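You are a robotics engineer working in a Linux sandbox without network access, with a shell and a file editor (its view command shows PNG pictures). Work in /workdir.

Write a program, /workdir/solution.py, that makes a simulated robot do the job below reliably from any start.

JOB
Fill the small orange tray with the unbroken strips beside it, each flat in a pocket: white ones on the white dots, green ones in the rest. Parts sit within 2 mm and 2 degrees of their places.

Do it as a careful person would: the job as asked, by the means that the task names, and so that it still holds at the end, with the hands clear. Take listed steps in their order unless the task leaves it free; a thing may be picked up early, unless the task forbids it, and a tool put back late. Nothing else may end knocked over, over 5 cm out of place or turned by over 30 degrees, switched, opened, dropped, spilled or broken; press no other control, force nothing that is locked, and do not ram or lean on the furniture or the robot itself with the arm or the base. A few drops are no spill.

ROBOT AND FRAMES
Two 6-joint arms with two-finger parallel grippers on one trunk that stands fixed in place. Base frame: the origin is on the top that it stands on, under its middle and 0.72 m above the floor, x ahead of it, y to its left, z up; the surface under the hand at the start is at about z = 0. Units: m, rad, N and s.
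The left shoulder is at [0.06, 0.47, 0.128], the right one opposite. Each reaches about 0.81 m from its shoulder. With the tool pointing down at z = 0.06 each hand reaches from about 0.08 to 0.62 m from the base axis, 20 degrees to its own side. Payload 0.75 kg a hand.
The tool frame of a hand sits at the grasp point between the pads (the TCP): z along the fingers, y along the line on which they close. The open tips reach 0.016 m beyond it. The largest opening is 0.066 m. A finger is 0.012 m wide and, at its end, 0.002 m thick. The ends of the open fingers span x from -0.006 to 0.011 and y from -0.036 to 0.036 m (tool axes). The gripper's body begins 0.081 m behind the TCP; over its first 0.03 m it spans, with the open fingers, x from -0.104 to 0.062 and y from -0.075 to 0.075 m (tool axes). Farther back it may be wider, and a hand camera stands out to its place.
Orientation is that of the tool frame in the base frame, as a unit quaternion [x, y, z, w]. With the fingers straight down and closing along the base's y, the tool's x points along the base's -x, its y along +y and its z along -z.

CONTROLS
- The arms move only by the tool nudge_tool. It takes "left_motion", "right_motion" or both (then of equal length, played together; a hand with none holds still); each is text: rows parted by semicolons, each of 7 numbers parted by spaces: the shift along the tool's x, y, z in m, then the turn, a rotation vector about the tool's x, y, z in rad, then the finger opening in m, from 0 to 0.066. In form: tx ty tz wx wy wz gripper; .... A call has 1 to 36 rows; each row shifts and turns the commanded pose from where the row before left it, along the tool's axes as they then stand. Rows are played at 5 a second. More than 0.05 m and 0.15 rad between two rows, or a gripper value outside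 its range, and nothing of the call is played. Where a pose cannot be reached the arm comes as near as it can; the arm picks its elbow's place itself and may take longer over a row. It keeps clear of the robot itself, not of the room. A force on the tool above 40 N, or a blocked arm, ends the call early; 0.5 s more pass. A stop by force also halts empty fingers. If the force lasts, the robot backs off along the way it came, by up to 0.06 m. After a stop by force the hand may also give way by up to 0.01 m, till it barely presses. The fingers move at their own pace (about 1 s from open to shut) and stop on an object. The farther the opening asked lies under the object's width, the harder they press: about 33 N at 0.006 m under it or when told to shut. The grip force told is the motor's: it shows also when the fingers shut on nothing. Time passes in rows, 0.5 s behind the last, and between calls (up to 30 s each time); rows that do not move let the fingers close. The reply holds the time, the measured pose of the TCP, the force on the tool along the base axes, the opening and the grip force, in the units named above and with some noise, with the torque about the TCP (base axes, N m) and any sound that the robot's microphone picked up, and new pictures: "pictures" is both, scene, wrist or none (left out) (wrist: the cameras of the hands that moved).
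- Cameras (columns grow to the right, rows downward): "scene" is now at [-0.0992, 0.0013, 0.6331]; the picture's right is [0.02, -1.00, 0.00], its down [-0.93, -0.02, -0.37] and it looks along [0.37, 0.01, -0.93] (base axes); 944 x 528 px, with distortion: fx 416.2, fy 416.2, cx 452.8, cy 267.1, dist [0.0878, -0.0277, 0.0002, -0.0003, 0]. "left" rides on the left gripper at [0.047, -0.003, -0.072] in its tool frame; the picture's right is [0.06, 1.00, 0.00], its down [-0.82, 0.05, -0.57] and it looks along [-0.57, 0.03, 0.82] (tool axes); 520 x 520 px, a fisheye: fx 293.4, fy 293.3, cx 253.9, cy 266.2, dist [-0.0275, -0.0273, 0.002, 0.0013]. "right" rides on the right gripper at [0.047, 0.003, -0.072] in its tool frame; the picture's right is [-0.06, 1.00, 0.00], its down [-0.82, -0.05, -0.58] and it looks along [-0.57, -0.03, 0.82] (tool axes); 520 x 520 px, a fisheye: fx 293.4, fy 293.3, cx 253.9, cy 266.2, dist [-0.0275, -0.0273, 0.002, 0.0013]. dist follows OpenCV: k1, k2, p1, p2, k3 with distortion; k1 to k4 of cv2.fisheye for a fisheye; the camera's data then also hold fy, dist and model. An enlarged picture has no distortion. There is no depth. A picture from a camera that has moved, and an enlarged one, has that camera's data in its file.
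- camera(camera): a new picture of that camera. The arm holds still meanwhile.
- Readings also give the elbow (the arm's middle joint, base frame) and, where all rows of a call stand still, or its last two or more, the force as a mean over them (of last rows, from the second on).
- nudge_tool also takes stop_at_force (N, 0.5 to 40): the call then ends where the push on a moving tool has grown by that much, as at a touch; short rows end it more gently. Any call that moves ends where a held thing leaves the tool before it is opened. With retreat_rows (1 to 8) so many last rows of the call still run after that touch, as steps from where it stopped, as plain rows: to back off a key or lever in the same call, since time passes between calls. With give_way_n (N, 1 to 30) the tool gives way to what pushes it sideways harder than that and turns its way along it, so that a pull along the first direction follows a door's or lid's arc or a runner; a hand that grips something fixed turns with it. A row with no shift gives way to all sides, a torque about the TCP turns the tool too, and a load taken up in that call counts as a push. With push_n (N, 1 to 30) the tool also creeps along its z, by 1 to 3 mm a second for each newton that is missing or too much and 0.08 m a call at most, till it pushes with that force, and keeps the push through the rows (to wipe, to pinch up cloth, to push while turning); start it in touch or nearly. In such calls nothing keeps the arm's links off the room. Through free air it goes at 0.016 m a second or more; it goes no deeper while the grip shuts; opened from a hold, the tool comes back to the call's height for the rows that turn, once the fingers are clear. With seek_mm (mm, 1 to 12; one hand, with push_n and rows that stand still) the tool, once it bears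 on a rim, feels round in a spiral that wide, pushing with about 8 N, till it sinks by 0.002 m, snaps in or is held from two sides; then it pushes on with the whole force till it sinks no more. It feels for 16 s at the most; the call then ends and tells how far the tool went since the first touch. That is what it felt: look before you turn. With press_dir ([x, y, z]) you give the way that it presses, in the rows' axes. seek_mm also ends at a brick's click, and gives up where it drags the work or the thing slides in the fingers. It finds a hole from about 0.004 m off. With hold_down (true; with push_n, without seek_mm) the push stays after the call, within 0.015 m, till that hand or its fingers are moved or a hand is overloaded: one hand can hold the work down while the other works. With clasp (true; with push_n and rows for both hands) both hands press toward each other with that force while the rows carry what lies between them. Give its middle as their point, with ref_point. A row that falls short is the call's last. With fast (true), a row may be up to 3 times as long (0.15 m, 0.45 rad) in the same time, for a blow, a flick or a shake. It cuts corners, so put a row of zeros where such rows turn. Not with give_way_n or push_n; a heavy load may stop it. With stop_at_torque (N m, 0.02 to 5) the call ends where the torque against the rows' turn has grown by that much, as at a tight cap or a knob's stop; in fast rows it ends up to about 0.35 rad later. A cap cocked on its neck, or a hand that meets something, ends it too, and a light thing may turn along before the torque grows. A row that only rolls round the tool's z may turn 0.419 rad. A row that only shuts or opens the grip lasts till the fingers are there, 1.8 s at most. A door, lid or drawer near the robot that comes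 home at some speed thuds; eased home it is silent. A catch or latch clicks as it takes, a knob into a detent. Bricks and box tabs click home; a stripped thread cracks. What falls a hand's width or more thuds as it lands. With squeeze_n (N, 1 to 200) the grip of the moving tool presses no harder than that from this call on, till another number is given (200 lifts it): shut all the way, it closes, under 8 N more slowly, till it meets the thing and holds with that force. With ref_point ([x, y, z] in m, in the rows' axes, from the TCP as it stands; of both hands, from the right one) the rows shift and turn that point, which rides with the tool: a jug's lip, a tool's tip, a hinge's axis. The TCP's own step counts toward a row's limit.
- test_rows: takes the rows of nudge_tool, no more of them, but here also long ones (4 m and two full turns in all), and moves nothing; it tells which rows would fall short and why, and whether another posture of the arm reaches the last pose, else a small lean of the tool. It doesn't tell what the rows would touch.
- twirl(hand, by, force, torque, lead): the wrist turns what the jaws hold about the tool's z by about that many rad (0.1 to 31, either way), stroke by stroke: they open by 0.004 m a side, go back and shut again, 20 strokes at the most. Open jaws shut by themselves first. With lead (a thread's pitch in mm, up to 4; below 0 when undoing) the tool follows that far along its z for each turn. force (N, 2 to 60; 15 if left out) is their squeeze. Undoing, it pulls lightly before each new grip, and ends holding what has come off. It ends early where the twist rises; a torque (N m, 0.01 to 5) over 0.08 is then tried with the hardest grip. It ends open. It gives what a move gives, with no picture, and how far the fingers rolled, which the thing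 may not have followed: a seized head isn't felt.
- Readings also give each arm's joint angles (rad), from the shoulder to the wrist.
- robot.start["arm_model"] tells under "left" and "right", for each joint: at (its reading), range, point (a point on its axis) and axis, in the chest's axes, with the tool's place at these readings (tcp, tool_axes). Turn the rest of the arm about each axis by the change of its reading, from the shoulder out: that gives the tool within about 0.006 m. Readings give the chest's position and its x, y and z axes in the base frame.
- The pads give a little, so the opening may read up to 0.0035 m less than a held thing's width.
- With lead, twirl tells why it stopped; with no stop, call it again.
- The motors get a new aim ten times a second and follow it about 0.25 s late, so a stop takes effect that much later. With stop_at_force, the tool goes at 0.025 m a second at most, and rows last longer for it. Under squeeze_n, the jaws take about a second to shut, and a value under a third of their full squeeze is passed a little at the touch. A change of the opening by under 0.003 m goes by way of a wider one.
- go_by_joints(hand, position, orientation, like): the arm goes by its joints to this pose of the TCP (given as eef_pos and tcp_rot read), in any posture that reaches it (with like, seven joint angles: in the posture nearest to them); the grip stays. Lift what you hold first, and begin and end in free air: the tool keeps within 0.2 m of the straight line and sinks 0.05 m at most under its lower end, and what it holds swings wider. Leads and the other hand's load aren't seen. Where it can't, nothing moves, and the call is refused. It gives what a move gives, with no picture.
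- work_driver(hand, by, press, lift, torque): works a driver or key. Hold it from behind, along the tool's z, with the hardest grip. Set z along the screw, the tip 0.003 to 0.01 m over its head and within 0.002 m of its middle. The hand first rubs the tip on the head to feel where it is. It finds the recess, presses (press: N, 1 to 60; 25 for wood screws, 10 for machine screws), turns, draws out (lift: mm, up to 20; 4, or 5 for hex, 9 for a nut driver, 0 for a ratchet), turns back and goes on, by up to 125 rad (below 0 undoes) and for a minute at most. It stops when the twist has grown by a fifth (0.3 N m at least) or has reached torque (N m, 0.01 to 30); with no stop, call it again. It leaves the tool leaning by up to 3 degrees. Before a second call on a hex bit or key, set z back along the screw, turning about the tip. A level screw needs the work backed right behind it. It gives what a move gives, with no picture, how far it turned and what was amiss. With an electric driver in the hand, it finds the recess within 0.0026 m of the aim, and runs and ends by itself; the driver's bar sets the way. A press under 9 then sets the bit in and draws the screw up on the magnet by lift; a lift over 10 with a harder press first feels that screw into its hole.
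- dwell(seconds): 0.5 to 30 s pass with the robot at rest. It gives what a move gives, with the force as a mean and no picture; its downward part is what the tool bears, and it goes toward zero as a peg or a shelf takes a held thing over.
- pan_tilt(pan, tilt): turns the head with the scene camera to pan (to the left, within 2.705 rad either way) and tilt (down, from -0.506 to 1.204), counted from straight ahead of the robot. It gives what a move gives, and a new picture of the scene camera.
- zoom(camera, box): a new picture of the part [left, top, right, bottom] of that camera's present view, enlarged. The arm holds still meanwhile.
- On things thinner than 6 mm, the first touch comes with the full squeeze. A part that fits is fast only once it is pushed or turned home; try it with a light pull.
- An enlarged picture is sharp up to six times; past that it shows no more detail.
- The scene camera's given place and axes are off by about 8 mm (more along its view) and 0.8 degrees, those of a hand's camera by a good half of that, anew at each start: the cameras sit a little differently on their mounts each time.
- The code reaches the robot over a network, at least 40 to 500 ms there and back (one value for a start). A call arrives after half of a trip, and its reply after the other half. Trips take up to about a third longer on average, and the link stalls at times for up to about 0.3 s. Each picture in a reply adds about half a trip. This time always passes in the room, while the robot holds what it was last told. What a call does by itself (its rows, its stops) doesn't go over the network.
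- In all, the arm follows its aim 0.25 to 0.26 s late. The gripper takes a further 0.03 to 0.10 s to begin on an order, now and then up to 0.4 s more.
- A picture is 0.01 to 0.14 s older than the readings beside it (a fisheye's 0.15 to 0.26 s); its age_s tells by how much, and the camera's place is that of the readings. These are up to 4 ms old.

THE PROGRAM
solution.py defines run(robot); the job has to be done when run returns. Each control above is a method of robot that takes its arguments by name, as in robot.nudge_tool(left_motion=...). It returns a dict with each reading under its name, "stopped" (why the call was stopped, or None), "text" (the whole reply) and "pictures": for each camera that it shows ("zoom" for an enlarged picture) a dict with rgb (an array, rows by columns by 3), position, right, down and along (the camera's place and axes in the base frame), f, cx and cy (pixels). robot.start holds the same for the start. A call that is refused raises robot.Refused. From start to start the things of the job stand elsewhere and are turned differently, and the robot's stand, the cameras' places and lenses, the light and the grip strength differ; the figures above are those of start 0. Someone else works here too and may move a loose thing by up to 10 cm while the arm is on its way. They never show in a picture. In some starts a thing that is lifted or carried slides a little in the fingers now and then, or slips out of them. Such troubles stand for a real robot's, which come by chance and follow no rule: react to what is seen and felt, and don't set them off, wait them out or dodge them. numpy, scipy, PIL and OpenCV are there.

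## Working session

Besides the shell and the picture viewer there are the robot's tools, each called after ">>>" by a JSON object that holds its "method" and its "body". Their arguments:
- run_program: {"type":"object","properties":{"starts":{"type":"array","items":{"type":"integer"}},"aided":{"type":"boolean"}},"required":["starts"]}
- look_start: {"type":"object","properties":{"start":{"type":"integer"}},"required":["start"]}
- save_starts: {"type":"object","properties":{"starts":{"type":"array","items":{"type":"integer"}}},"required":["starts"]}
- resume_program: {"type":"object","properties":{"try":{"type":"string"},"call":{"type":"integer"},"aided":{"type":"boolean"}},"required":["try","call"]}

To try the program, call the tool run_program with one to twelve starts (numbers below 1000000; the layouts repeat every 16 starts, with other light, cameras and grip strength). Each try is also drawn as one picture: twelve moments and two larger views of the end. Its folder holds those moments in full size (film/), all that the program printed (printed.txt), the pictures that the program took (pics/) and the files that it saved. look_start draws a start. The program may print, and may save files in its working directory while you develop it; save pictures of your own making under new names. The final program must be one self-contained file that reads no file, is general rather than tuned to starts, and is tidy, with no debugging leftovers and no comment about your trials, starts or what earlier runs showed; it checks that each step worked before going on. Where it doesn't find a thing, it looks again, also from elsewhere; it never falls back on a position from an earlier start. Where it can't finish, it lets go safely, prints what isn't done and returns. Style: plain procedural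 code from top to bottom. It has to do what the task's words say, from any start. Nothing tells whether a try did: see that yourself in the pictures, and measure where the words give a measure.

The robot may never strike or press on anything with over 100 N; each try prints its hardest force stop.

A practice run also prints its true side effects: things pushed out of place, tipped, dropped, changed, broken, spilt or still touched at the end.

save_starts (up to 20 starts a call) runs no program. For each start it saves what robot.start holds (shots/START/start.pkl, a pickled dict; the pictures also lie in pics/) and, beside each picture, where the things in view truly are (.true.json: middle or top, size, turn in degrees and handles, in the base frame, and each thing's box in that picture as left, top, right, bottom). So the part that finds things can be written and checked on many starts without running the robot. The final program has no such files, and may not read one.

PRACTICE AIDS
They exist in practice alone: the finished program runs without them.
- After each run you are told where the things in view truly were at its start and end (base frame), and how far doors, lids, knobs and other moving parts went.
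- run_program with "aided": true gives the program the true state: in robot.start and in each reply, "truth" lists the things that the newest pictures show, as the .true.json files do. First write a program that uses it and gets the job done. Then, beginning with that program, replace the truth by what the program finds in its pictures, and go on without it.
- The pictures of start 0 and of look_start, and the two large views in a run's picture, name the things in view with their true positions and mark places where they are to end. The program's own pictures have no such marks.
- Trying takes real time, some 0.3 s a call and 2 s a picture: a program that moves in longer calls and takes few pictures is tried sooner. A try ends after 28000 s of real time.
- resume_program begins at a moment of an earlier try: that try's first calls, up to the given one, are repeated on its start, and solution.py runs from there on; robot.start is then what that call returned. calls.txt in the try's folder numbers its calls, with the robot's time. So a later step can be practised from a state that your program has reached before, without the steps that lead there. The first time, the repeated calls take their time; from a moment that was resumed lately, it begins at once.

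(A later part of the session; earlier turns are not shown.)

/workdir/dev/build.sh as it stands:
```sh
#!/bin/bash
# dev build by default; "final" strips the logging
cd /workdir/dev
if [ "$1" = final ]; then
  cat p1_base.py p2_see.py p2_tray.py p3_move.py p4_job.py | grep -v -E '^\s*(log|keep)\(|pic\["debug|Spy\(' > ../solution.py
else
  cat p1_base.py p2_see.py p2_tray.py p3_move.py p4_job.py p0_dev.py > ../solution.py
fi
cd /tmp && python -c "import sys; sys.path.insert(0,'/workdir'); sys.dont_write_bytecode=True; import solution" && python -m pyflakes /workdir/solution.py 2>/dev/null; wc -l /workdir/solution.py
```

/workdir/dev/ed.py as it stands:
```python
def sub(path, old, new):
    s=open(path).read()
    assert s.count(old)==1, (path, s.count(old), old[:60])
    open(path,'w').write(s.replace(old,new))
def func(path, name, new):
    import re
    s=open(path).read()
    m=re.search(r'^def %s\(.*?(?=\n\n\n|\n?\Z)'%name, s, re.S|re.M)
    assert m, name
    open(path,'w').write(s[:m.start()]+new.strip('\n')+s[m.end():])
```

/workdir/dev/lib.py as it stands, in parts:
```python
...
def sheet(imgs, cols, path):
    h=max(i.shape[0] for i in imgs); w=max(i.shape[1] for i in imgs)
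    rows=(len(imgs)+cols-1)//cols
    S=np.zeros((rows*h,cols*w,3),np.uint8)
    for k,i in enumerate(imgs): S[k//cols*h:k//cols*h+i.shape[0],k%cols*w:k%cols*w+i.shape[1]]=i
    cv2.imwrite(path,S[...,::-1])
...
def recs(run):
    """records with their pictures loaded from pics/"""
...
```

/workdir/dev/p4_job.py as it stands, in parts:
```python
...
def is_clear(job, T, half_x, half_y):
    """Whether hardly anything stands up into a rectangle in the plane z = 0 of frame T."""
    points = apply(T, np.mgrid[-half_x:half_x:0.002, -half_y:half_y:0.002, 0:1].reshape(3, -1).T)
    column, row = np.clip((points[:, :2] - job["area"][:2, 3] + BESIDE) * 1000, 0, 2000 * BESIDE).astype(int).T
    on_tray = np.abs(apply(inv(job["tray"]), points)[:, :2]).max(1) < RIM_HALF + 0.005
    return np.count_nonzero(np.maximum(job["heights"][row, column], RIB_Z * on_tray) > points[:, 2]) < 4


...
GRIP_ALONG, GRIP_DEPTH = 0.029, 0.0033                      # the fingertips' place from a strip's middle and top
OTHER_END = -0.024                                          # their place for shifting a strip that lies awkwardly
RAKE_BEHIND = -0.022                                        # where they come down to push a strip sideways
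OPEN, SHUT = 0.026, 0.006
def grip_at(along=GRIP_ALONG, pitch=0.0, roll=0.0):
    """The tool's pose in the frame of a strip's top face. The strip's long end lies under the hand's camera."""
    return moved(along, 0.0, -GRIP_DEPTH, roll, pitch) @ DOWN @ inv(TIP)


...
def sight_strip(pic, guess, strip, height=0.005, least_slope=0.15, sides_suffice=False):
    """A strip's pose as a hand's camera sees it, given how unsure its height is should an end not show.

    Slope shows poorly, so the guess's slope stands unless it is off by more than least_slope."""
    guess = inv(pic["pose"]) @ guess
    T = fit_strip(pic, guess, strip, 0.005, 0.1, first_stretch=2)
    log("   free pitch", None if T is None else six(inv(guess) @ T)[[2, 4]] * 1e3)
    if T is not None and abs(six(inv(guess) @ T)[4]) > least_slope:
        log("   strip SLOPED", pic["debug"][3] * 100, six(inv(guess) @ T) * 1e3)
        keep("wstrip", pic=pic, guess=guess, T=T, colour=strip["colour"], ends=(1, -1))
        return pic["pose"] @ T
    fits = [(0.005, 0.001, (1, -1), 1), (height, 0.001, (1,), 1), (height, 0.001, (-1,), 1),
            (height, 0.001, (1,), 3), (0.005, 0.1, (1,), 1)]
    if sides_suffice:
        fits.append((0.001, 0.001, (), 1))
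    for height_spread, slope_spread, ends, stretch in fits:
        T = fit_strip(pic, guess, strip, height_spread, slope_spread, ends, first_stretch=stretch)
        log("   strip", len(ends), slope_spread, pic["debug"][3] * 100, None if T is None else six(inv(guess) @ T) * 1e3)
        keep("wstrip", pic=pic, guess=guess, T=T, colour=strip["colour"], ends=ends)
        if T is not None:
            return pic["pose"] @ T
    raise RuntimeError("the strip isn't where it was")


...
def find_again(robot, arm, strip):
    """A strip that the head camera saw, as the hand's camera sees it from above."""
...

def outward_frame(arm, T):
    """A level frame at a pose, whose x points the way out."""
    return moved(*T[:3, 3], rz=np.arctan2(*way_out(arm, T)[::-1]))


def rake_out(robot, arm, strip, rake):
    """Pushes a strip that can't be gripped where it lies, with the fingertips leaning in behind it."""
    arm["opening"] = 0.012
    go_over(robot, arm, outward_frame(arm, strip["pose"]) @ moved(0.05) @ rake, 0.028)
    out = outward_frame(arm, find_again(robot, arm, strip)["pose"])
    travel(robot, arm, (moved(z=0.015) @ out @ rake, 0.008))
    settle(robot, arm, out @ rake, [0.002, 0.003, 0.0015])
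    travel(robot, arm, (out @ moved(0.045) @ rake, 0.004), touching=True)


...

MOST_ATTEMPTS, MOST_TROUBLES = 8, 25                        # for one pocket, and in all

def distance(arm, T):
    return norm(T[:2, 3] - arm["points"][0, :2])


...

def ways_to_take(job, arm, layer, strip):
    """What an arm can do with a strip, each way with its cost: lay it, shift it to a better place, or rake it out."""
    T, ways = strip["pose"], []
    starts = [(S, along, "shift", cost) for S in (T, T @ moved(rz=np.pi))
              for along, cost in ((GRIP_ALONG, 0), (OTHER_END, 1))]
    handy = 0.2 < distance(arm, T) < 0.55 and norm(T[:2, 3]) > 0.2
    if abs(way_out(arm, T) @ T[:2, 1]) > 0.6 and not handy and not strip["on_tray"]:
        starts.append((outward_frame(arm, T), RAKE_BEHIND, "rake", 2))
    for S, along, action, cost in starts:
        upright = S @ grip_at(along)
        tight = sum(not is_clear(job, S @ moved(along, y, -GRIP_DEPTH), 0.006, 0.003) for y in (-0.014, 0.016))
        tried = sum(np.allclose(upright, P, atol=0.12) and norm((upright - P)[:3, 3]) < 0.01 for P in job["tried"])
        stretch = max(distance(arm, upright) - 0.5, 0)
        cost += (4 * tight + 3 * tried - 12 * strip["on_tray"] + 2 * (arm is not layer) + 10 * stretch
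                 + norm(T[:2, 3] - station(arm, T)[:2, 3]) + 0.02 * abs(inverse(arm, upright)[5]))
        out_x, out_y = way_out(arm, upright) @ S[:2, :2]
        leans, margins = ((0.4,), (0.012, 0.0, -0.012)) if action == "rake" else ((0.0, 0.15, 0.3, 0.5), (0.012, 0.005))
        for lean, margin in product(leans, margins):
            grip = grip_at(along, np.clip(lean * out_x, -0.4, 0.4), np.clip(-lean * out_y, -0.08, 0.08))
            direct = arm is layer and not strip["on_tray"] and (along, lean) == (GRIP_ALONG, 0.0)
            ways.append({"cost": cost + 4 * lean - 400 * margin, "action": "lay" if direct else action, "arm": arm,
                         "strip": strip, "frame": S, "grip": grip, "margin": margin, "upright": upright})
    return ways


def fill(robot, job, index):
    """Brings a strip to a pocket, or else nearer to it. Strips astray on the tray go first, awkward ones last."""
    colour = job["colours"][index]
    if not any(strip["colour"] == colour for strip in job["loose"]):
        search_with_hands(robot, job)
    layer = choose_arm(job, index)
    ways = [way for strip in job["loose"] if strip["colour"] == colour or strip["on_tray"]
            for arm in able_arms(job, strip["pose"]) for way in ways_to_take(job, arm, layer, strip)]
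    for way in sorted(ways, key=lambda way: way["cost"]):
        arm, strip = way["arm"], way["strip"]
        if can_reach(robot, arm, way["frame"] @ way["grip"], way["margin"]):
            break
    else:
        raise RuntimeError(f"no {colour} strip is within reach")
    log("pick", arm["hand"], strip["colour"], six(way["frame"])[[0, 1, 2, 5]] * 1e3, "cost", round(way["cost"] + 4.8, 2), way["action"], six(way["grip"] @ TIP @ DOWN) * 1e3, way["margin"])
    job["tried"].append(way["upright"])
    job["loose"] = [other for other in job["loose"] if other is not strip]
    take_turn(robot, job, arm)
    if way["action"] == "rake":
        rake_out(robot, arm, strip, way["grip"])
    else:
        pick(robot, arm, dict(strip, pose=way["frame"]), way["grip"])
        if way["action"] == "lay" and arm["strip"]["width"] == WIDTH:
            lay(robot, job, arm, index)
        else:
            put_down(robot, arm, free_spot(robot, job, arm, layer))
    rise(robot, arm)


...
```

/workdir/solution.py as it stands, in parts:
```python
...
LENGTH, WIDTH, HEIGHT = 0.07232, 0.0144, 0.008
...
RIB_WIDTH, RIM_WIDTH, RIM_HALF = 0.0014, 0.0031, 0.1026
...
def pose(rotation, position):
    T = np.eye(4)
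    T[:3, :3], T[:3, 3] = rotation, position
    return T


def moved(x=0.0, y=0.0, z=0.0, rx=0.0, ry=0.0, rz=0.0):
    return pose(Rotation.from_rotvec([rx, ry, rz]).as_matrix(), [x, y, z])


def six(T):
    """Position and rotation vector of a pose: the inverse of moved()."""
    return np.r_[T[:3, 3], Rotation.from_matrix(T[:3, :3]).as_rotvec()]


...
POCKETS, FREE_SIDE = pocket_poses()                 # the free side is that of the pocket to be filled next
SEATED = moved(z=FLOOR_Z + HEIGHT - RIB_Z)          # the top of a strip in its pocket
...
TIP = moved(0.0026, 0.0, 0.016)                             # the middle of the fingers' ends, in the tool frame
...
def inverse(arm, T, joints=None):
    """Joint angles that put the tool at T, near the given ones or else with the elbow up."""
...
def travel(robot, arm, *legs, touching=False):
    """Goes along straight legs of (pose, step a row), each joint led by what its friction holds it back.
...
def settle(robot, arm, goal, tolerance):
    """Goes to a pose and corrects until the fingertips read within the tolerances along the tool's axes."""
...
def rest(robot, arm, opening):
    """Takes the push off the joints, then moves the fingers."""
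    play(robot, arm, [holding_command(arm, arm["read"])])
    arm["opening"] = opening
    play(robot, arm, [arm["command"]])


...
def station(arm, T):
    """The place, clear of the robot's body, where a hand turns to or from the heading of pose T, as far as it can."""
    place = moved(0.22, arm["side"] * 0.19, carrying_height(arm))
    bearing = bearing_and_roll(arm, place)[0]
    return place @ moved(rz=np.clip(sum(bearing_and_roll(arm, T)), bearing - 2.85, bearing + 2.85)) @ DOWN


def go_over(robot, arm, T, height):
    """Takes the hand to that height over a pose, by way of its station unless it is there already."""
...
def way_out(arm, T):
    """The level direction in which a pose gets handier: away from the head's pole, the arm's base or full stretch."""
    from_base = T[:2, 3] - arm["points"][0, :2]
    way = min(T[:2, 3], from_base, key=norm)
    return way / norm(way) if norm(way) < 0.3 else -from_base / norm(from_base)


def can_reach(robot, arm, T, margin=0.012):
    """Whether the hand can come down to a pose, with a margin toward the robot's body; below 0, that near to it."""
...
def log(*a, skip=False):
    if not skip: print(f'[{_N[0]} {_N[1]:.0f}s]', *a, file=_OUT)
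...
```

```bash
cd /workdir/dev; sed -i 's/fits.append((0.001, 0.001, (), 1))/fits.append((2e-5, 0.001, (), 1))/' p4_job.py; cat > p9_pile.py <<'E'


# dev-only recovery practice: the harness itself lets go of some strips over other strips or the tray's rim
MOST_TROUBLES = 25
_done = set()
_lay = lay
def lay(robot, job, arm, index):
    rng = np.random.default_rng(int(abs(robot.start['pictures']['scene']['position'][0]) * 1e7) + index)
    if index in (1, 3, 6, 11) and index not in _done:
        _done.add(index)
        others = [s['pose'] for s in job['loose'] if 0.22 < distance(arm, s['pose']) < 0.45 and s['pose'][0, 3] > 0.09]
        kind = 'pile' if others and index != 3 else 'rim'
        P = others[rng.integers(len(others))] if kind == 'pile' else job['tray'] @ moved(0.03, arm['side'] * RIM_HALF, HEIGHT)
        for _ in range(30):
            T = P @ moved(rng.uniform(-0.02, 0.02), rz=rng.uniform(-3.1, 3.1)) @ moved(rng.uniform(-0.025, 0.025)) @ arm['strip']['grip']
            if can_reach(robot, arm, T): break
        go_over(robot, arm, T, 0.033)
        log('FAULT', kind, six(P)[:2] * 1e3)
        rest(robot, arm, 0.02); rest(robot, arm, SHUT)
    _lay(robot, job, arm, index)
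E
./build.sh final; cp ../solution.py old/final_034.py; awk 'length>120{print NR": "length}' ../solution.py; ./build.sh; cat p9_pile.py >> ../solution.py
```

```text
1112 /workdir/solution.py
1170 /workdir/solution.py
```

>>> {"method": "run_program", "body": {"starts": [36,39,40,43,57], "aided": true}}

```text
start 36: the program ran to its end; ended at 1254 s after 570 calls; force stops 0; side effects: none; picture: runs/034_start36/film.png
truly, at the start (base frame, m): marble strip middle [0.127, 0.206, 0.004], turned -74.0 degrees; marble strip middle [0.274, 0.186, 0.004], turned -120.0 degrees; marble strip middle [0.237, -0.143, 0.004], turned 10.0 degrees; marble strip middle [0.24, -0.208, 0.004], turned -4.0 degrees; marble strip middle [0.174, -0.302, 0.004], turned 11.0 degrees; marble strip middle [0.233, -0.249, 0.004], turned -1.0 degrees; marble strip middle [0.008, -0.14, 0.004], turned -2.0 degrees; marble strip middle [0.06, 0.175, 0.004], turned -108.0 degrees; marble strip middle [0.065, 0.339, 0.004], turned -114.0 degrees; marble strip middle [0.009, 0.153, 0.004], turned -81.0 degrees; marble strip middle [0.25, 0.327, 0.004], turned -101.0 degrees; marble strip middle [0.13, -0.22, 0.004], turned 11.0 degrees; marble strip middle [0.078, -0.287, 0.004], turned 2.0 degrees; marble strip middle [0.041, -0.245, 0.004], turned -18.0 degrees; marble strip middle [0.224, 0.234, 0.004], turned -90.0 degrees; small pattern tray middle [0.165, 0.005, 0.004], turned -89.0 degrees
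truly, at the end (base frame, m): marble strip middle [0.208, 0.071, 0.01], turned 136.0 degrees; marble strip middle [0.198, 0.019, 0.01], turned 47.0 degrees; marble strip middle [0.116, -0.037, 0.01], turned -43.0 degrees; marble strip middle [0.15, 0.018, 0.01], turned -133.0 degrees; marble strip middle [0.164, -0.035, 0.01], turned -43.0 degrees; marble strip middle [0.174, 0.019, 0.01], turned 47.0 degrees; marble strip middle [0.137, 0.07, 0.01], turned -44.0 degrees; marble strip middle [0.221, 0.02, 0.01], turned 46.0 degrees; marble strip middle [0.185, 0.071, 0.01], turned 136.0 degrees; marble strip middle [0.113, 0.068, 0.01], turned -43.0 degrees; marble strip middle [0.16, 0.07, 0.01], turned 136.0 degrees; marble strip middle [0.14, -0.036, 0.01], turned -43.0 degrees; marble strip middle [0.211, -0.034, 0.01], turned -43.0 degrees; marble strip middle [0.188, -0.035, 0.01], turned 137.0 degrees; marble strip middle [0.126, 0.016, 0.01], turned 47.0 degrees; laid stone strip middle [0.424, 0.442, 0.008], turned 48.0 degrees
Looking again: the strip isn't where it was
Looking again: the strip slid in the fingers
Looking again: the strip isn't where it was
Looking again: the strip isn't where it was
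All pockets are filled.

start 39: the program ran to its end; ended at 1664 s after 690 calls; force stops 0; side effects: none; picture: runs/034_start39/film.png
truly, at the start (base frame, m): marble strip middle [0.136, 0.174, 0.004], turned -74.0 degrees; marble strip middle [0.256, 0.19, 0.004], turned -108.0 degrees; marble strip middle [0.245, -0.134, 0.004], turned 4.0 degrees; marble strip middle [0.33, -0.074, 0.004], turned 14.0 degrees; marble strip middle [0.13, -0.298, 0.004], turned -2.0 degrees; marble strip middle [0.36, -0.144, 0.004], turned -25.0 degrees; marble strip middle [-0.001, -0.168, 0.004], turned -1.0 degrees; marble strip middle [-0.022, 0.151, 0.004], turned -85.0 degrees; marble strip middle [0.058, 0.225, 0.004], turned -72.0 degrees; marble strip middle [0.014, 0.187, 0.004], turned -84.0 degrees; marble strip middle [0.12, 0.332, 0.004], turned -51.0 degrees; marble strip middle [0.22, -0.192, 0.004], turned 1.0 degrees; marble strip middle [0.002, -0.244, 0.004], turned 10.0 degrees; marble strip middle [0.107, -0.225, 0.004], turned 11.0 degrees; marble strip middle [0.212, 0.327, 0.004], turned -88.0 degrees; laid stone strip middle [0.435, 0.232, 0.008], turned 48.0 degrees
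truly, at the end (base frame, m): marble strip middle [0.127, 0.014, 0.01], turned 47.0 degrees; marble strip middle [0.194, 0.129, 0.004], turned 0.0 degrees; marble strip middle [0.164, -0.038, 0.01], turned -43.0 degrees; marble strip middle [0.141, -0.038, 0.01], turned -43.0 degrees; marble strip middle [0.175, 0.017, 0.01], turned 47.0 degrees; marble strip middle [0.117, -0.038, 0.01], turned 137.0 degrees; marble strip middle [0.188, -0.037, 0.01], turned 136.0 degrees; marble strip middle [0.114, 0.067, 0.01], turned -43.0 degrees; marble strip middle [0.185, 0.069, 0.01], turned -44.0 degrees; marble strip middle [0.162, 0.068, 0.01], turned 137.0 degrees; marble strip middle [0.209, 0.07, 0.01], turned 136.0 degrees; marble strip middle [0.151, 0.016, 0.01], turned -133.0 degrees; marble strip middle [0.212, -0.036, 0.01], turned 137.0 degrees; marble strip middle [0.198, 0.017, 0.01], turned 47.0 degrees; marble strip middle [0.222, 0.018, 0.01], turned 47.0 degrees; laid stone strip middle [0.424, 0.442, 0.008], turned 48.0 degrees
Looking again: the strip slipped out
Looking again: the strip isn't where it was
Looking again: the strip slipped out
Looking again: the strip slipped out
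Looking again: something holds the hand back
Looking again: something holds the hand back
Looking again: something holds the hand back
Looking again: something holds the hand back
Looking again: something holds the hand back
Looking again: something holds the hand back
Looking again: something holds the hand back
Looking again: something holds the hand back
Not done: 1 pockets are still empty.

start 40: the program ran to its end; ended at 1319 s after 671 calls; force stops 0; side effects: none; picture: runs/034_start40/film.png
truly, at the start (base frame, m): marble strip middle [0.122, 0.177, 0.004], turned -89.0 degrees; marble strip middle [0.227, 0.166, 0.004], turned -85.0 degrees; marble strip middle [0.263, -0.132, 0.004], turned 14.0 degrees; marble strip middle [0.247, -0.183, 0.004], turned -7.0 degrees; marble strip middle [0.135, -0.294, 0.004], turned -7.0 degrees; marble strip middle [0.238, -0.234, 0.004], turned -4.0 degrees; marble strip middle [0.007, -0.119, 0.004], turned -33.0 degrees; marble strip middle [0.165, 0.198, 0.004], turned -85.0 degrees; marble strip middle [-0.023, 0.3, 0.004], turned -90.0 degrees; marble strip middle [0.086, 0.278, 0.004], turned -80.0 degrees; marble strip middle [0.127, 0.269, 0.004], turned -90.0 degrees; marble strip middle [0.111, -0.194, 0.004], turned 5.0 degrees; marble strip middle [0.093, -0.247, 0.004], turned 10.0 degrees; marble strip middle [0.023, -0.184, 0.004], turned -16.0 degrees; marble strip middle [0.082, 0.188, 0.004], turned -104.0 degrees; laid stone strip middle [0.435, 0.232, 0.008], turned 48.0 degrees
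truly, at the end (base frame, m): marble strip middle [0.224, 0.016, 0.01], turned 47.0 degrees; marble strip middle [0.187, 0.066, 0.01], turned 137.0 degrees; marble strip middle [0.12, -0.042, 0.01], turned -43.0 degrees; marble strip middle [0.2, 0.015, 0.01], turned -133.0 degrees; marble strip middle [0.167, -0.039, 0.01], turned -43.0 degrees; marble strip middle [0.176, 0.014, 0.01], turned 47.0 degrees; marble strip middle [0.19, -0.039, 0.01], turned -43.0 degrees; marble strip middle [0.129, 0.011, 0.01], turned 47.0 degrees; marble strip middle [0.139, 0.065, 0.01], turned 137.0 degrees; marble strip middle [0.115, 0.064, 0.01], turned 137.0 degrees; marble strip middle [0.21, 0.067, 0.01], turned 137.0 degrees; marble strip middle [0.153, 0.013, 0.01], turned 48.0 degrees; marble strip middle [0.214, -0.038, 0.01], turned -43.0 degrees; marble strip middle [0.143, -0.04, 0.01], turned -43.0 degrees; marble strip middle [0.162, 0.065, 0.01], turned 137.0 degrees; laid stone strip middle [0.424, 0.442, 0.008], turned 48.0 degrees
Looking again: the strip slipped out
Looking again: the strip isn't where it was
Looking again: something holds the hand back
Looking again: the strip isn't where it was
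Looking again: the strip isn't where it was
Looking again: the strip isn't where it was
All pockets are filled.

start 43: the program ran to its end; ended at 1217 s after 596 calls; force stops 0; side effects: none; picture: runs/034_start43/film.png
truly, at the start (base frame, m): marble strip middle [0.122, 0.179, 0.004], turned -84.0 degrees; marble strip middle [0.233, 0.17, 0.004], turned -79.0 degrees; marble strip middle [0.269, -0.163, 0.004], turned 1.0 degrees; marble strip middle [0.225, -0.21, 0.004], turned -11.0 degrees; marble strip middle [0.17, -0.303, 0.004], turned 9.0 degrees; marble strip middle [0.205, -0.26, 0.004], turned -8.0 degrees; marble strip middle [0.029, -0.148, 0.004], turned 9.0 degrees; marble strip middle [0.159, 0.21, 0.004], turned -93.0 degrees; marble strip middle [0.054, 0.296, 0.004], turned -95.0 degrees; marble strip middle [0.004, 0.194, 0.004], turned -118.0 degrees; marble strip middle [0.262, 0.275, 0.004], turned -95.0 degrees; marble strip middle [0.12, -0.21, 0.004], turned 11.0 degrees; marble strip middle [0.035, -0.274, 0.004], turned -15.0 degrees; marble strip middle [0.013, -0.2, 0.004], turned 8.0 degrees; marble strip middle [0.216, 0.274, 0.004], turned -84.0 degrees; laid stone strip middle [0.424, 0.442, 0.008], turned 48.0 degrees
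truly, at the end (base frame, m): marble strip middle [0.209, 0.073, 0.01], turned 136.0 degrees; marble strip middle [0.186, 0.073, 0.01], turned 137.0 degrees; marble strip middle [0.117, -0.036, 0.01], turned -43.0 degrees; marble strip middle [0.141, -0.035, 0.01], turned -43.0 degrees; marble strip middle [0.165, -0.033, 0.01], turned -43.0 degrees; marble strip middle [0.175, 0.02, 0.01], turned 47.0 degrees; marble strip middle [0.189, -0.033, 0.01], turned -43.0 degrees; marble strip middle [0.128, 0.018, 0.01], turned 48.0 degrees; marble strip middle [0.199, 0.02, 0.01], turned 47.0 degrees; marble strip middle [0.114, 0.071, 0.01], turned 137.0 degrees; marble strip middle [0.162, 0.072, 0.01], turned -43.0 degrees; marble strip middle [0.151, 0.019, 0.01], turned -133.0 degrees; marble strip middle [0.213, -0.032, 0.01], turned 137.0 degrees; marble strip middle [0.137, 0.072, 0.01], turned -43.0 degrees; marble strip middle [0.222, 0.022, 0.01], turned 47.0 degrees; laid stone strip middle [0.424, 0.442, 0.008], turned 48.0 degrees
Looking again: the strip isn't where it was
Looking again: the strip slid in the fingers
Looking again: the fingers shut on nothing
Looking again: the strip isn't where it was
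Looking again: the strip isn't where it was
All pockets are filled.

start 57: the program ran to its end; ended at 1248 s after 615 calls; force stops 0; side effects: none; picture: runs/034_start57/film.png
truly, at the start (base frame, m): marble strip middle [0.019, 0.1, 0.004], turned -80.0 degrees; marble strip middle [0.109, 0.194, 0.004], turned -82.0 degrees; marble strip middle [0.233, -0.151, 0.004], turned -28.0 degrees; marble strip middle [0.35, -0.081, 0.004], turned -13.0 degrees; marble strip middle [0.144, -0.269, 0.004], turned 4.0 degrees; marble strip middle [0.239, -0.215, 0.004], turned 13.0 degrees; marble strip middle [0.008, -0.117, 0.004], turned -7.0 degrees; marble strip middle [0.179, 0.185, 0.004], turned -121.0 degrees; marble strip middle [0.073, 0.344, 0.004], turned -82.0 degrees; marble strip middle [0.038, 0.191, 0.004], turned -79.0 degrees; marble strip middle [0.239, 0.316, 0.004], turned -60.0 degrees; marble strip middle [0.128, -0.195, 0.004], turned -18.0 degrees; marble strip middle [0.014, -0.275, 0.004], turned 16.0 degrees; marble strip middle [0.035, -0.202, 0.004], turned -17.0 degrees; marble strip middle [0.165, 0.269, 0.004], turned -58.0 degrees; small pattern tray middle [0.165, 0.005, 0.004], turned -89.0 degrees
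truly, at the end (base frame, m): marble strip middle [0.115, 0.069, 0.01], turned 137.0 degrees; marble strip middle [0.189, -0.035, 0.01], turned -43.0 degrees; marble strip middle [0.176, 0.018, 0.01], turned 47.0 degrees; marble strip middle [0.2, 0.019, 0.01], turned 47.0 degrees; marble strip middle [0.165, -0.036, 0.01], turned -44.0 degrees; marble strip middle [0.118, -0.037, 0.01], turned 136.0 degrees; marble strip middle [0.139, 0.07, 0.01], turned -44.0 degrees; marble strip middle [0.128, 0.016, 0.01], turned 47.0 degrees; marble strip middle [0.187, 0.07, 0.01], turned -44.0 degrees; marble strip middle [0.163, 0.07, 0.01], turned 136.0 degrees; marble strip middle [0.21, 0.07, 0.01], turned 136.0 degrees; marble strip middle [0.142, -0.036, 0.01], turned -43.0 degrees; marble strip middle [0.213, -0.035, 0.01], turned -44.0 degrees; marble strip middle [0.152, 0.017, 0.01], turned -133.0 degrees; marble strip middle [0.223, 0.019, 0.01], turned 46.0 degrees; laid stone strip middle [0.424, 0.442, 0.008], turned 48.0 degrees
Looking again: the strip isn't where it was
Looking again: the strip isn't where it was
Looking again: the strip isn't where it was
Looking again: the strip isn't where it was
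Looking again: the fingers don't get round the strip
All pockets are filled.
```

```bash
cd /workdir/dev; grep -E "pick|TROUBLE|FAULT|settle|survey" ../runs/034_start39/out.txt | grep -B6 "holds the hand" | cut -c1-150 | sed -n '1,15p;49,56p'; python - <<'E'
from lib import *
import re
L=open('/workdir/runs/034_start39/out.txt').read()
n1=int(re.search(r'\[(\d+) \d+s\] TROUBLE something',L).group(1))
d=[d for t,n,d in recs('034_start39') if t=='coarse' and n<n1][-1]
sheet([d['pic']['rgb'][:300,60:460]],1,'v.png')
E
```

```text
[528 1244s]    settle [-0.8 -0.3  1.3]
[550 1310s] pick left white [194.2 129.4   8.   15.4] cost 4.09 lay [29.   0.  -3.3  0.  -0.   0. ] 0.012
[555 1327s]    settle [ 0.  -2.2 -2.7]
[556 1329s]    settle [-0.  -2.1 -2.7]
[557 1330s]    settle [-0.1 -2.2 -2.6]
[558 1332s]    settle [-0.1 -2.1 -2.6]
[558 1332s] TROUBLE something holds the hand back
[563 1340s] survey [169.4  14.4  30.1] 13 laid gwgwggwgwggwgwg [('g', -18.0, 154.0, 1.0), ('w', 198.0, 130.0, 1.0)]
[564 1340s] pick left white [ 197.5  129.6    8.  3141.6] cost 4.1 lay [29.   0.  -3.3  0.  -0.   0. ] 0.012
[569 1362s]    settle [-0.9  0.8 -2.7]
[570 1364s]    settle [-0.9  0.9 -2.7]
[571 1366s]    settle [-0.8  1.  -2.7]
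[572 1367s]    settle [-0.8  1.1 -2.7]
[572 1367s] TROUBLE something holds the hand back
[578 1381s] survey [169.4  14.6  29.4] 13 laid gwgwggwgwggwgwg [('w', 196.0, 130.0, 1.0), ('g', -18.0, 154.0, 1.0)]
[642 1540s] TROUBLE something holds the hand back
[647 1548s] survey [169.6  14.4  28.2] 13 laid gwgwggwgwggwgwg [('w', 198.0, 130.0, 1.0), ('g', -18.0, 154.0, 1.0)]
[648 1548s] pick left white [ 197.5  129.6    8.  3141.6] cost 8.1 shift [-24.    0.   -3.3   0.   -0.    0. ] 0.012
[653 1570s]    settle [ 1.   1.5 -1.7]
[654 1572s]    settle [ 1.   1.7 -1.7]
[655 1573s]    settle [ 1.   1.6 -1.6]
[656 1575s]    settle [ 1.1  1.3 -1.7]
[656 1575s] TROUBLE something holds the hand back
```

View /workdir/dev/v.png

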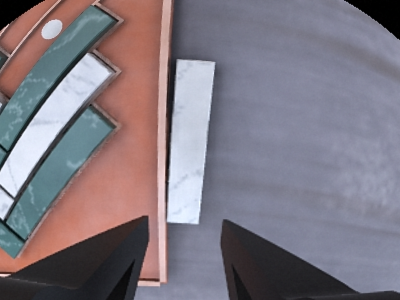

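```bash
cd /workdir/dev; python - <<'E'
from ed import *
func('p4_job.py','rake_out','''def rake_out(robot, arm, strip, frame, rake):
    """Pushes a strip that can't be gripped where it lies along a frame's x, the fingertips leaning in behind it."""
    arm["opening"] = 0.005
    beyond = moved(GRIP_ALONG - (rake @ TIP)[0, 3]) @ rake
    go_over(robot, arm, frame @ beyond, 0.028)
    frame = pose(frame[:3, :3], find_again(robot, arm, strip)["pose"][:3, 3])
    travel(robot, arm, (moved(z=0.015) @ frame @ rake, 0.008))
    settle(robot, arm, frame @ rake, [0.002, 0.002, 0.0015])
    travel(robot, arm, (frame @ beyond, 0.004), touching=True)
''')
func('p4_job.py','ways_to_take','''def approaches(job, arm, strip):
    """Where fingers can come down to a strip: a frame at its middle, the place along its x, the action and its cost."""
    def tight(S, along):
        return sum(not is_clear(job, S @ moved(along, y, -GRIP_DEPTH), 0.006, 0.003) for y in (-0.014, 0.016))

    T, found = strip["pose"], []
    for S in (T, T @ moved(rz=np.pi)):
        found += [(S, along, "shift", cost + 4 * tight(S, along)) for along, cost in ((GRIP_ALONG, 0), (OTHER_END, 1))]
        if tight(S, GRIP_ALONG) and not strip["on_tray"]:
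            blocked = not is_clear(job, S @ moved(0.075, 0.0, -GRIP_DEPTH), 0.03, 0.002)
            inward = (inv(S) @ job["tray"])[0, 3] > 0
            found.append((S, -LENGTH / 2 - RAKE_GAP, "rake", 3 + inward + 4 * blocked))
    handy = 0.2 < distance(arm, T) < 0.55 and norm(T[:2, 3]) > 0.2
    if abs(way_out(arm, T) @ T[:2, 1]) > 0.6 and not handy and not strip["on_tray"]:
        found.append((moved(*T[:3, 3], rz=np.arctan2(*way_out(arm, T)[::-1])), -WIDTH / 2 - RAKE_GAP, "rake", 2))
    return found


def ways_to_take(job, arm, layer, strip):
    """What an arm can do with a strip, each way with its cost: lay it, shift it to a better place, or rake it out."""
    ways = []
    for S, along, action, cost in approaches(job, arm, strip):
        upright = S @ grip_at(along)
        tried = sum(np.allclose(upright, P, atol=0.12) and norm((upright - P)[:3, 3]) < 0.01 for P in job["tried"])
        stretch = max(distance(arm, upright) - 0.5, 0)
        cost += (3 * tried - 12 * strip["on_tray"] + 2 * (arm is not layer) + 10 * stretch
                 + norm(S[:2, 3] - station(arm, S)[:2, 3]) + 0.02 * abs(inverse(arm, upright)[5]))
        out_x, out_y = way_out(arm, upright) @ S[:2, :2]
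        leans, margins = ((0.4,), (0.012, 0.0, -0.012)) if action == "rake" else ((0.0, 0.15, 0.3, 0.5), (0.012, 0.005))
        for lean, margin in product(leans, margins):
            grip = grip_at(along, np.clip(lean * out_x, -0.4, 0.4), np.clip(-lean * out_y, -0.08, 0.08))
            direct = arm is layer and not strip["on_tray"] and (along, lean) == (GRIP_ALONG, 0.0)
            ways.append({"cost": cost + 4 * lean - 400 * margin, "action": "lay" if direct else action, "arm": arm,
                         "strip": strip, "frame": S, "grip": grip, "margin": margin, "upright": upright})
    return ways
''')
sub('p4_job.py','''def outward_frame(arm, T):
    """A level frame at a pose, whose x points the way out."""
    return moved(*T[:3, 3], rz=np.arctan2(*way_out(arm, T)[::-1]))


''','')
sub('p4_job.py','RAKE_BEHIND = -0.022                                        # where they come down to push a strip sideways','RAKE_GAP = 0.015                                            # how far behind a strip they come down to push it')
sub('p4_job.py','rake_out(robot, arm, strip, way["grip"])','rake_out(robot, arm, strip, way["frame"], way["grip"])')
sub('p4_job.py','MOST_ATTEMPTS, MOST_TROUBLES = 8, 25 ','MOST_ATTEMPTS, MOST_TROUBLES = 10, 30')
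E
cat > p9_rim.py <<'E'
_survey = survey
def read_dots(pic, tray): return ['white' if c == 'w' else 'green' for c in 'gwgwggwgwggwgwg']
def survey(robot, job):
    if 'colours' not in job:
        for i in range(13): job['laid'][i] = dict(colour=read_dots(0, 0)[i], width=WIDTH, pose=POCKETS[i] @ SEATED)
    _survey(robot, job)
E
./build.sh final; cp ../solution.py old/final_035.py; awk 'length>120{print NR": "length}' ../solution.py; ./build.sh; cat p9_base.py p9_rim.py >> ../solution.py
```

```text
1120 /workdir/solution.py
1178 /workdir/solution.py
```

>>> {"method": "resume_program", "body": {"try": "034_start39", "call": 563, "aided": true}}

```text
start 39: the program ran to its end; ended at 1585 s after 101 calls; force stops 0; side effects: none; picture: runs/035_start39/film.png
truly, at the start (base frame, m): marble strip middle [0.136, 0.174, 0.004], turned -74.0 degrees; marble strip middle [0.256, 0.19, 0.004], turned -108.0 degrees; marble strip middle [0.245, -0.134, 0.004], turned 4.0 degrees; marble strip middle [0.33, -0.074, 0.004], turned 14.0 degrees; marble strip middle [0.13, -0.298, 0.004], turned -2.0 degrees; marble strip middle [0.36, -0.144, 0.004], turned -25.0 degrees; marble strip middle [-0.001, -0.168, 0.004], turned -1.0 degrees; marble strip middle [-0.022, 0.151, 0.004], turned -85.0 degrees; marble strip middle [0.058, 0.225, 0.004], turned -72.0 degrees; marble strip middle [0.014, 0.187, 0.004], turned -84.0 degrees; marble strip middle [0.12, 0.332, 0.004], turned -51.0 degrees; marble strip middle [0.22, -0.192, 0.004], turned 1.0 degrees; marble strip middle [0.002, -0.244, 0.004], turned 10.0 degrees; marble strip middle [0.107, -0.225, 0.004], turned 11.0 degrees; marble strip middle [0.212, 0.327, 0.004], turned -88.0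 degrees; laid stone strip middle [0.435, 0.232, 0.008], turned 48.0 degrees
truly, at the end (base frame, m): marble strip middle [0.127, 0.015, 0.01], turned 47.0 degrees; marble strip middle [0.137, 0.068, 0.01], turned 137.0 degrees; marble strip middle [0.164, -0.037, 0.01], turned -43.0 degrees; marble strip middle [0.14, -0.038, 0.01], turned -43.0 degrees; marble strip middle [0.174, 0.017, 0.01], turned 47.0 degrees; marble strip middle [0.116, -0.038, 0.01], turned 137.0 degrees; marble strip middle [0.188, -0.037, 0.01], turned 136.0 degrees; marble strip middle [0.113, 0.067, 0.01], turned -43.0 degrees; marble strip middle [0.185, 0.069, 0.01], turned -44.0 degrees; marble strip middle [0.162, 0.069, 0.01], turned 137.0 degrees; marble strip middle [0.208, 0.07, 0.01], turned 136.0 degrees; marble strip middle [0.15, 0.016, 0.01], turned -133.0 degrees; marble strip middle [0.211, -0.036, 0.01], turned 137.0 degrees; marble strip middle [0.198, 0.018, 0.01], turned 47.0 degrees; marble strip middle [0.222, 0.018, 0.01], turned 47.0 degrees; laid stone strip middle [0.424, 0.442, 0.008], turned 48.0 degrees
Looking again: something holds the hand back
Looking again: something holds the hand back
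All pockets are filled.
```

```bash
cd /workdir/dev; grep -E "pick" ../runs/035_start39/out.txt | cut -c1-140; python - <<'E'
from ed import *
sub('p4_job.py','''        if tight(S, GRIP_ALONG) and not strip["on_tray"]:
            blocked = not is_clear(job, S @ moved(0.075, 0.0, -GRIP_DEPTH), 0.03, 0.002)
            inward = (inv(S) @ job["tray"])[0, 3] > 0
            found.append((S, -LENGTH / 2 - RAKE_GAP, "rake", 3 + inward + 4 * blocked))
''','''        ahead = S @ moved(0.075, 0.0, -GRIP_DEPTH)
        if tight(S, GRIP_ALONG) and is_clear(job, ahead, 0.03, 0.002) and not strip["on_tray"]:
            toward_tray = (inv(S) @ job["tray"])[0, 3] > 0
            found.append((S, -LENGTH / 2 - RAKE_GAP, "rake", 3 + toward_tray))
''')
E
./build.sh final; cp ../solution.py old/final_036.py; awk 'length>120{print NR": "length}' ../solution.py
```

```text
[6 1346s] pick left white [197.4 130.9   8.    0. ] cost 4.09 lay [29.   0.  -3.3  0.  -0.   0. ] 0.012
[25 1390s] pick left white [ 197.4  130.9    8.  3141.6] cost 4.1 lay [29.   0.  -3.3  0.  -0.   0. ] 0.012
[40 1432s] pick left white [197.4 130.9   8.    0. ] cost 4.69 rake [-51.2   0.   -3.3 -80.  300.4   0. ] 0.012
[51 1464s] pick left white [269.4 128.9   8.   52.4] cost 0.1 lay [29.   0.  -3.3  0.  -0.   0. ] 0.012
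[75 1521s] pick left green [ -18.6  154.9    8.  1675.5] cost 0.3 lay [29.   0.  -3.3  0.  -0.   0. ] 0.012
1120 /workdir/solution.py
```

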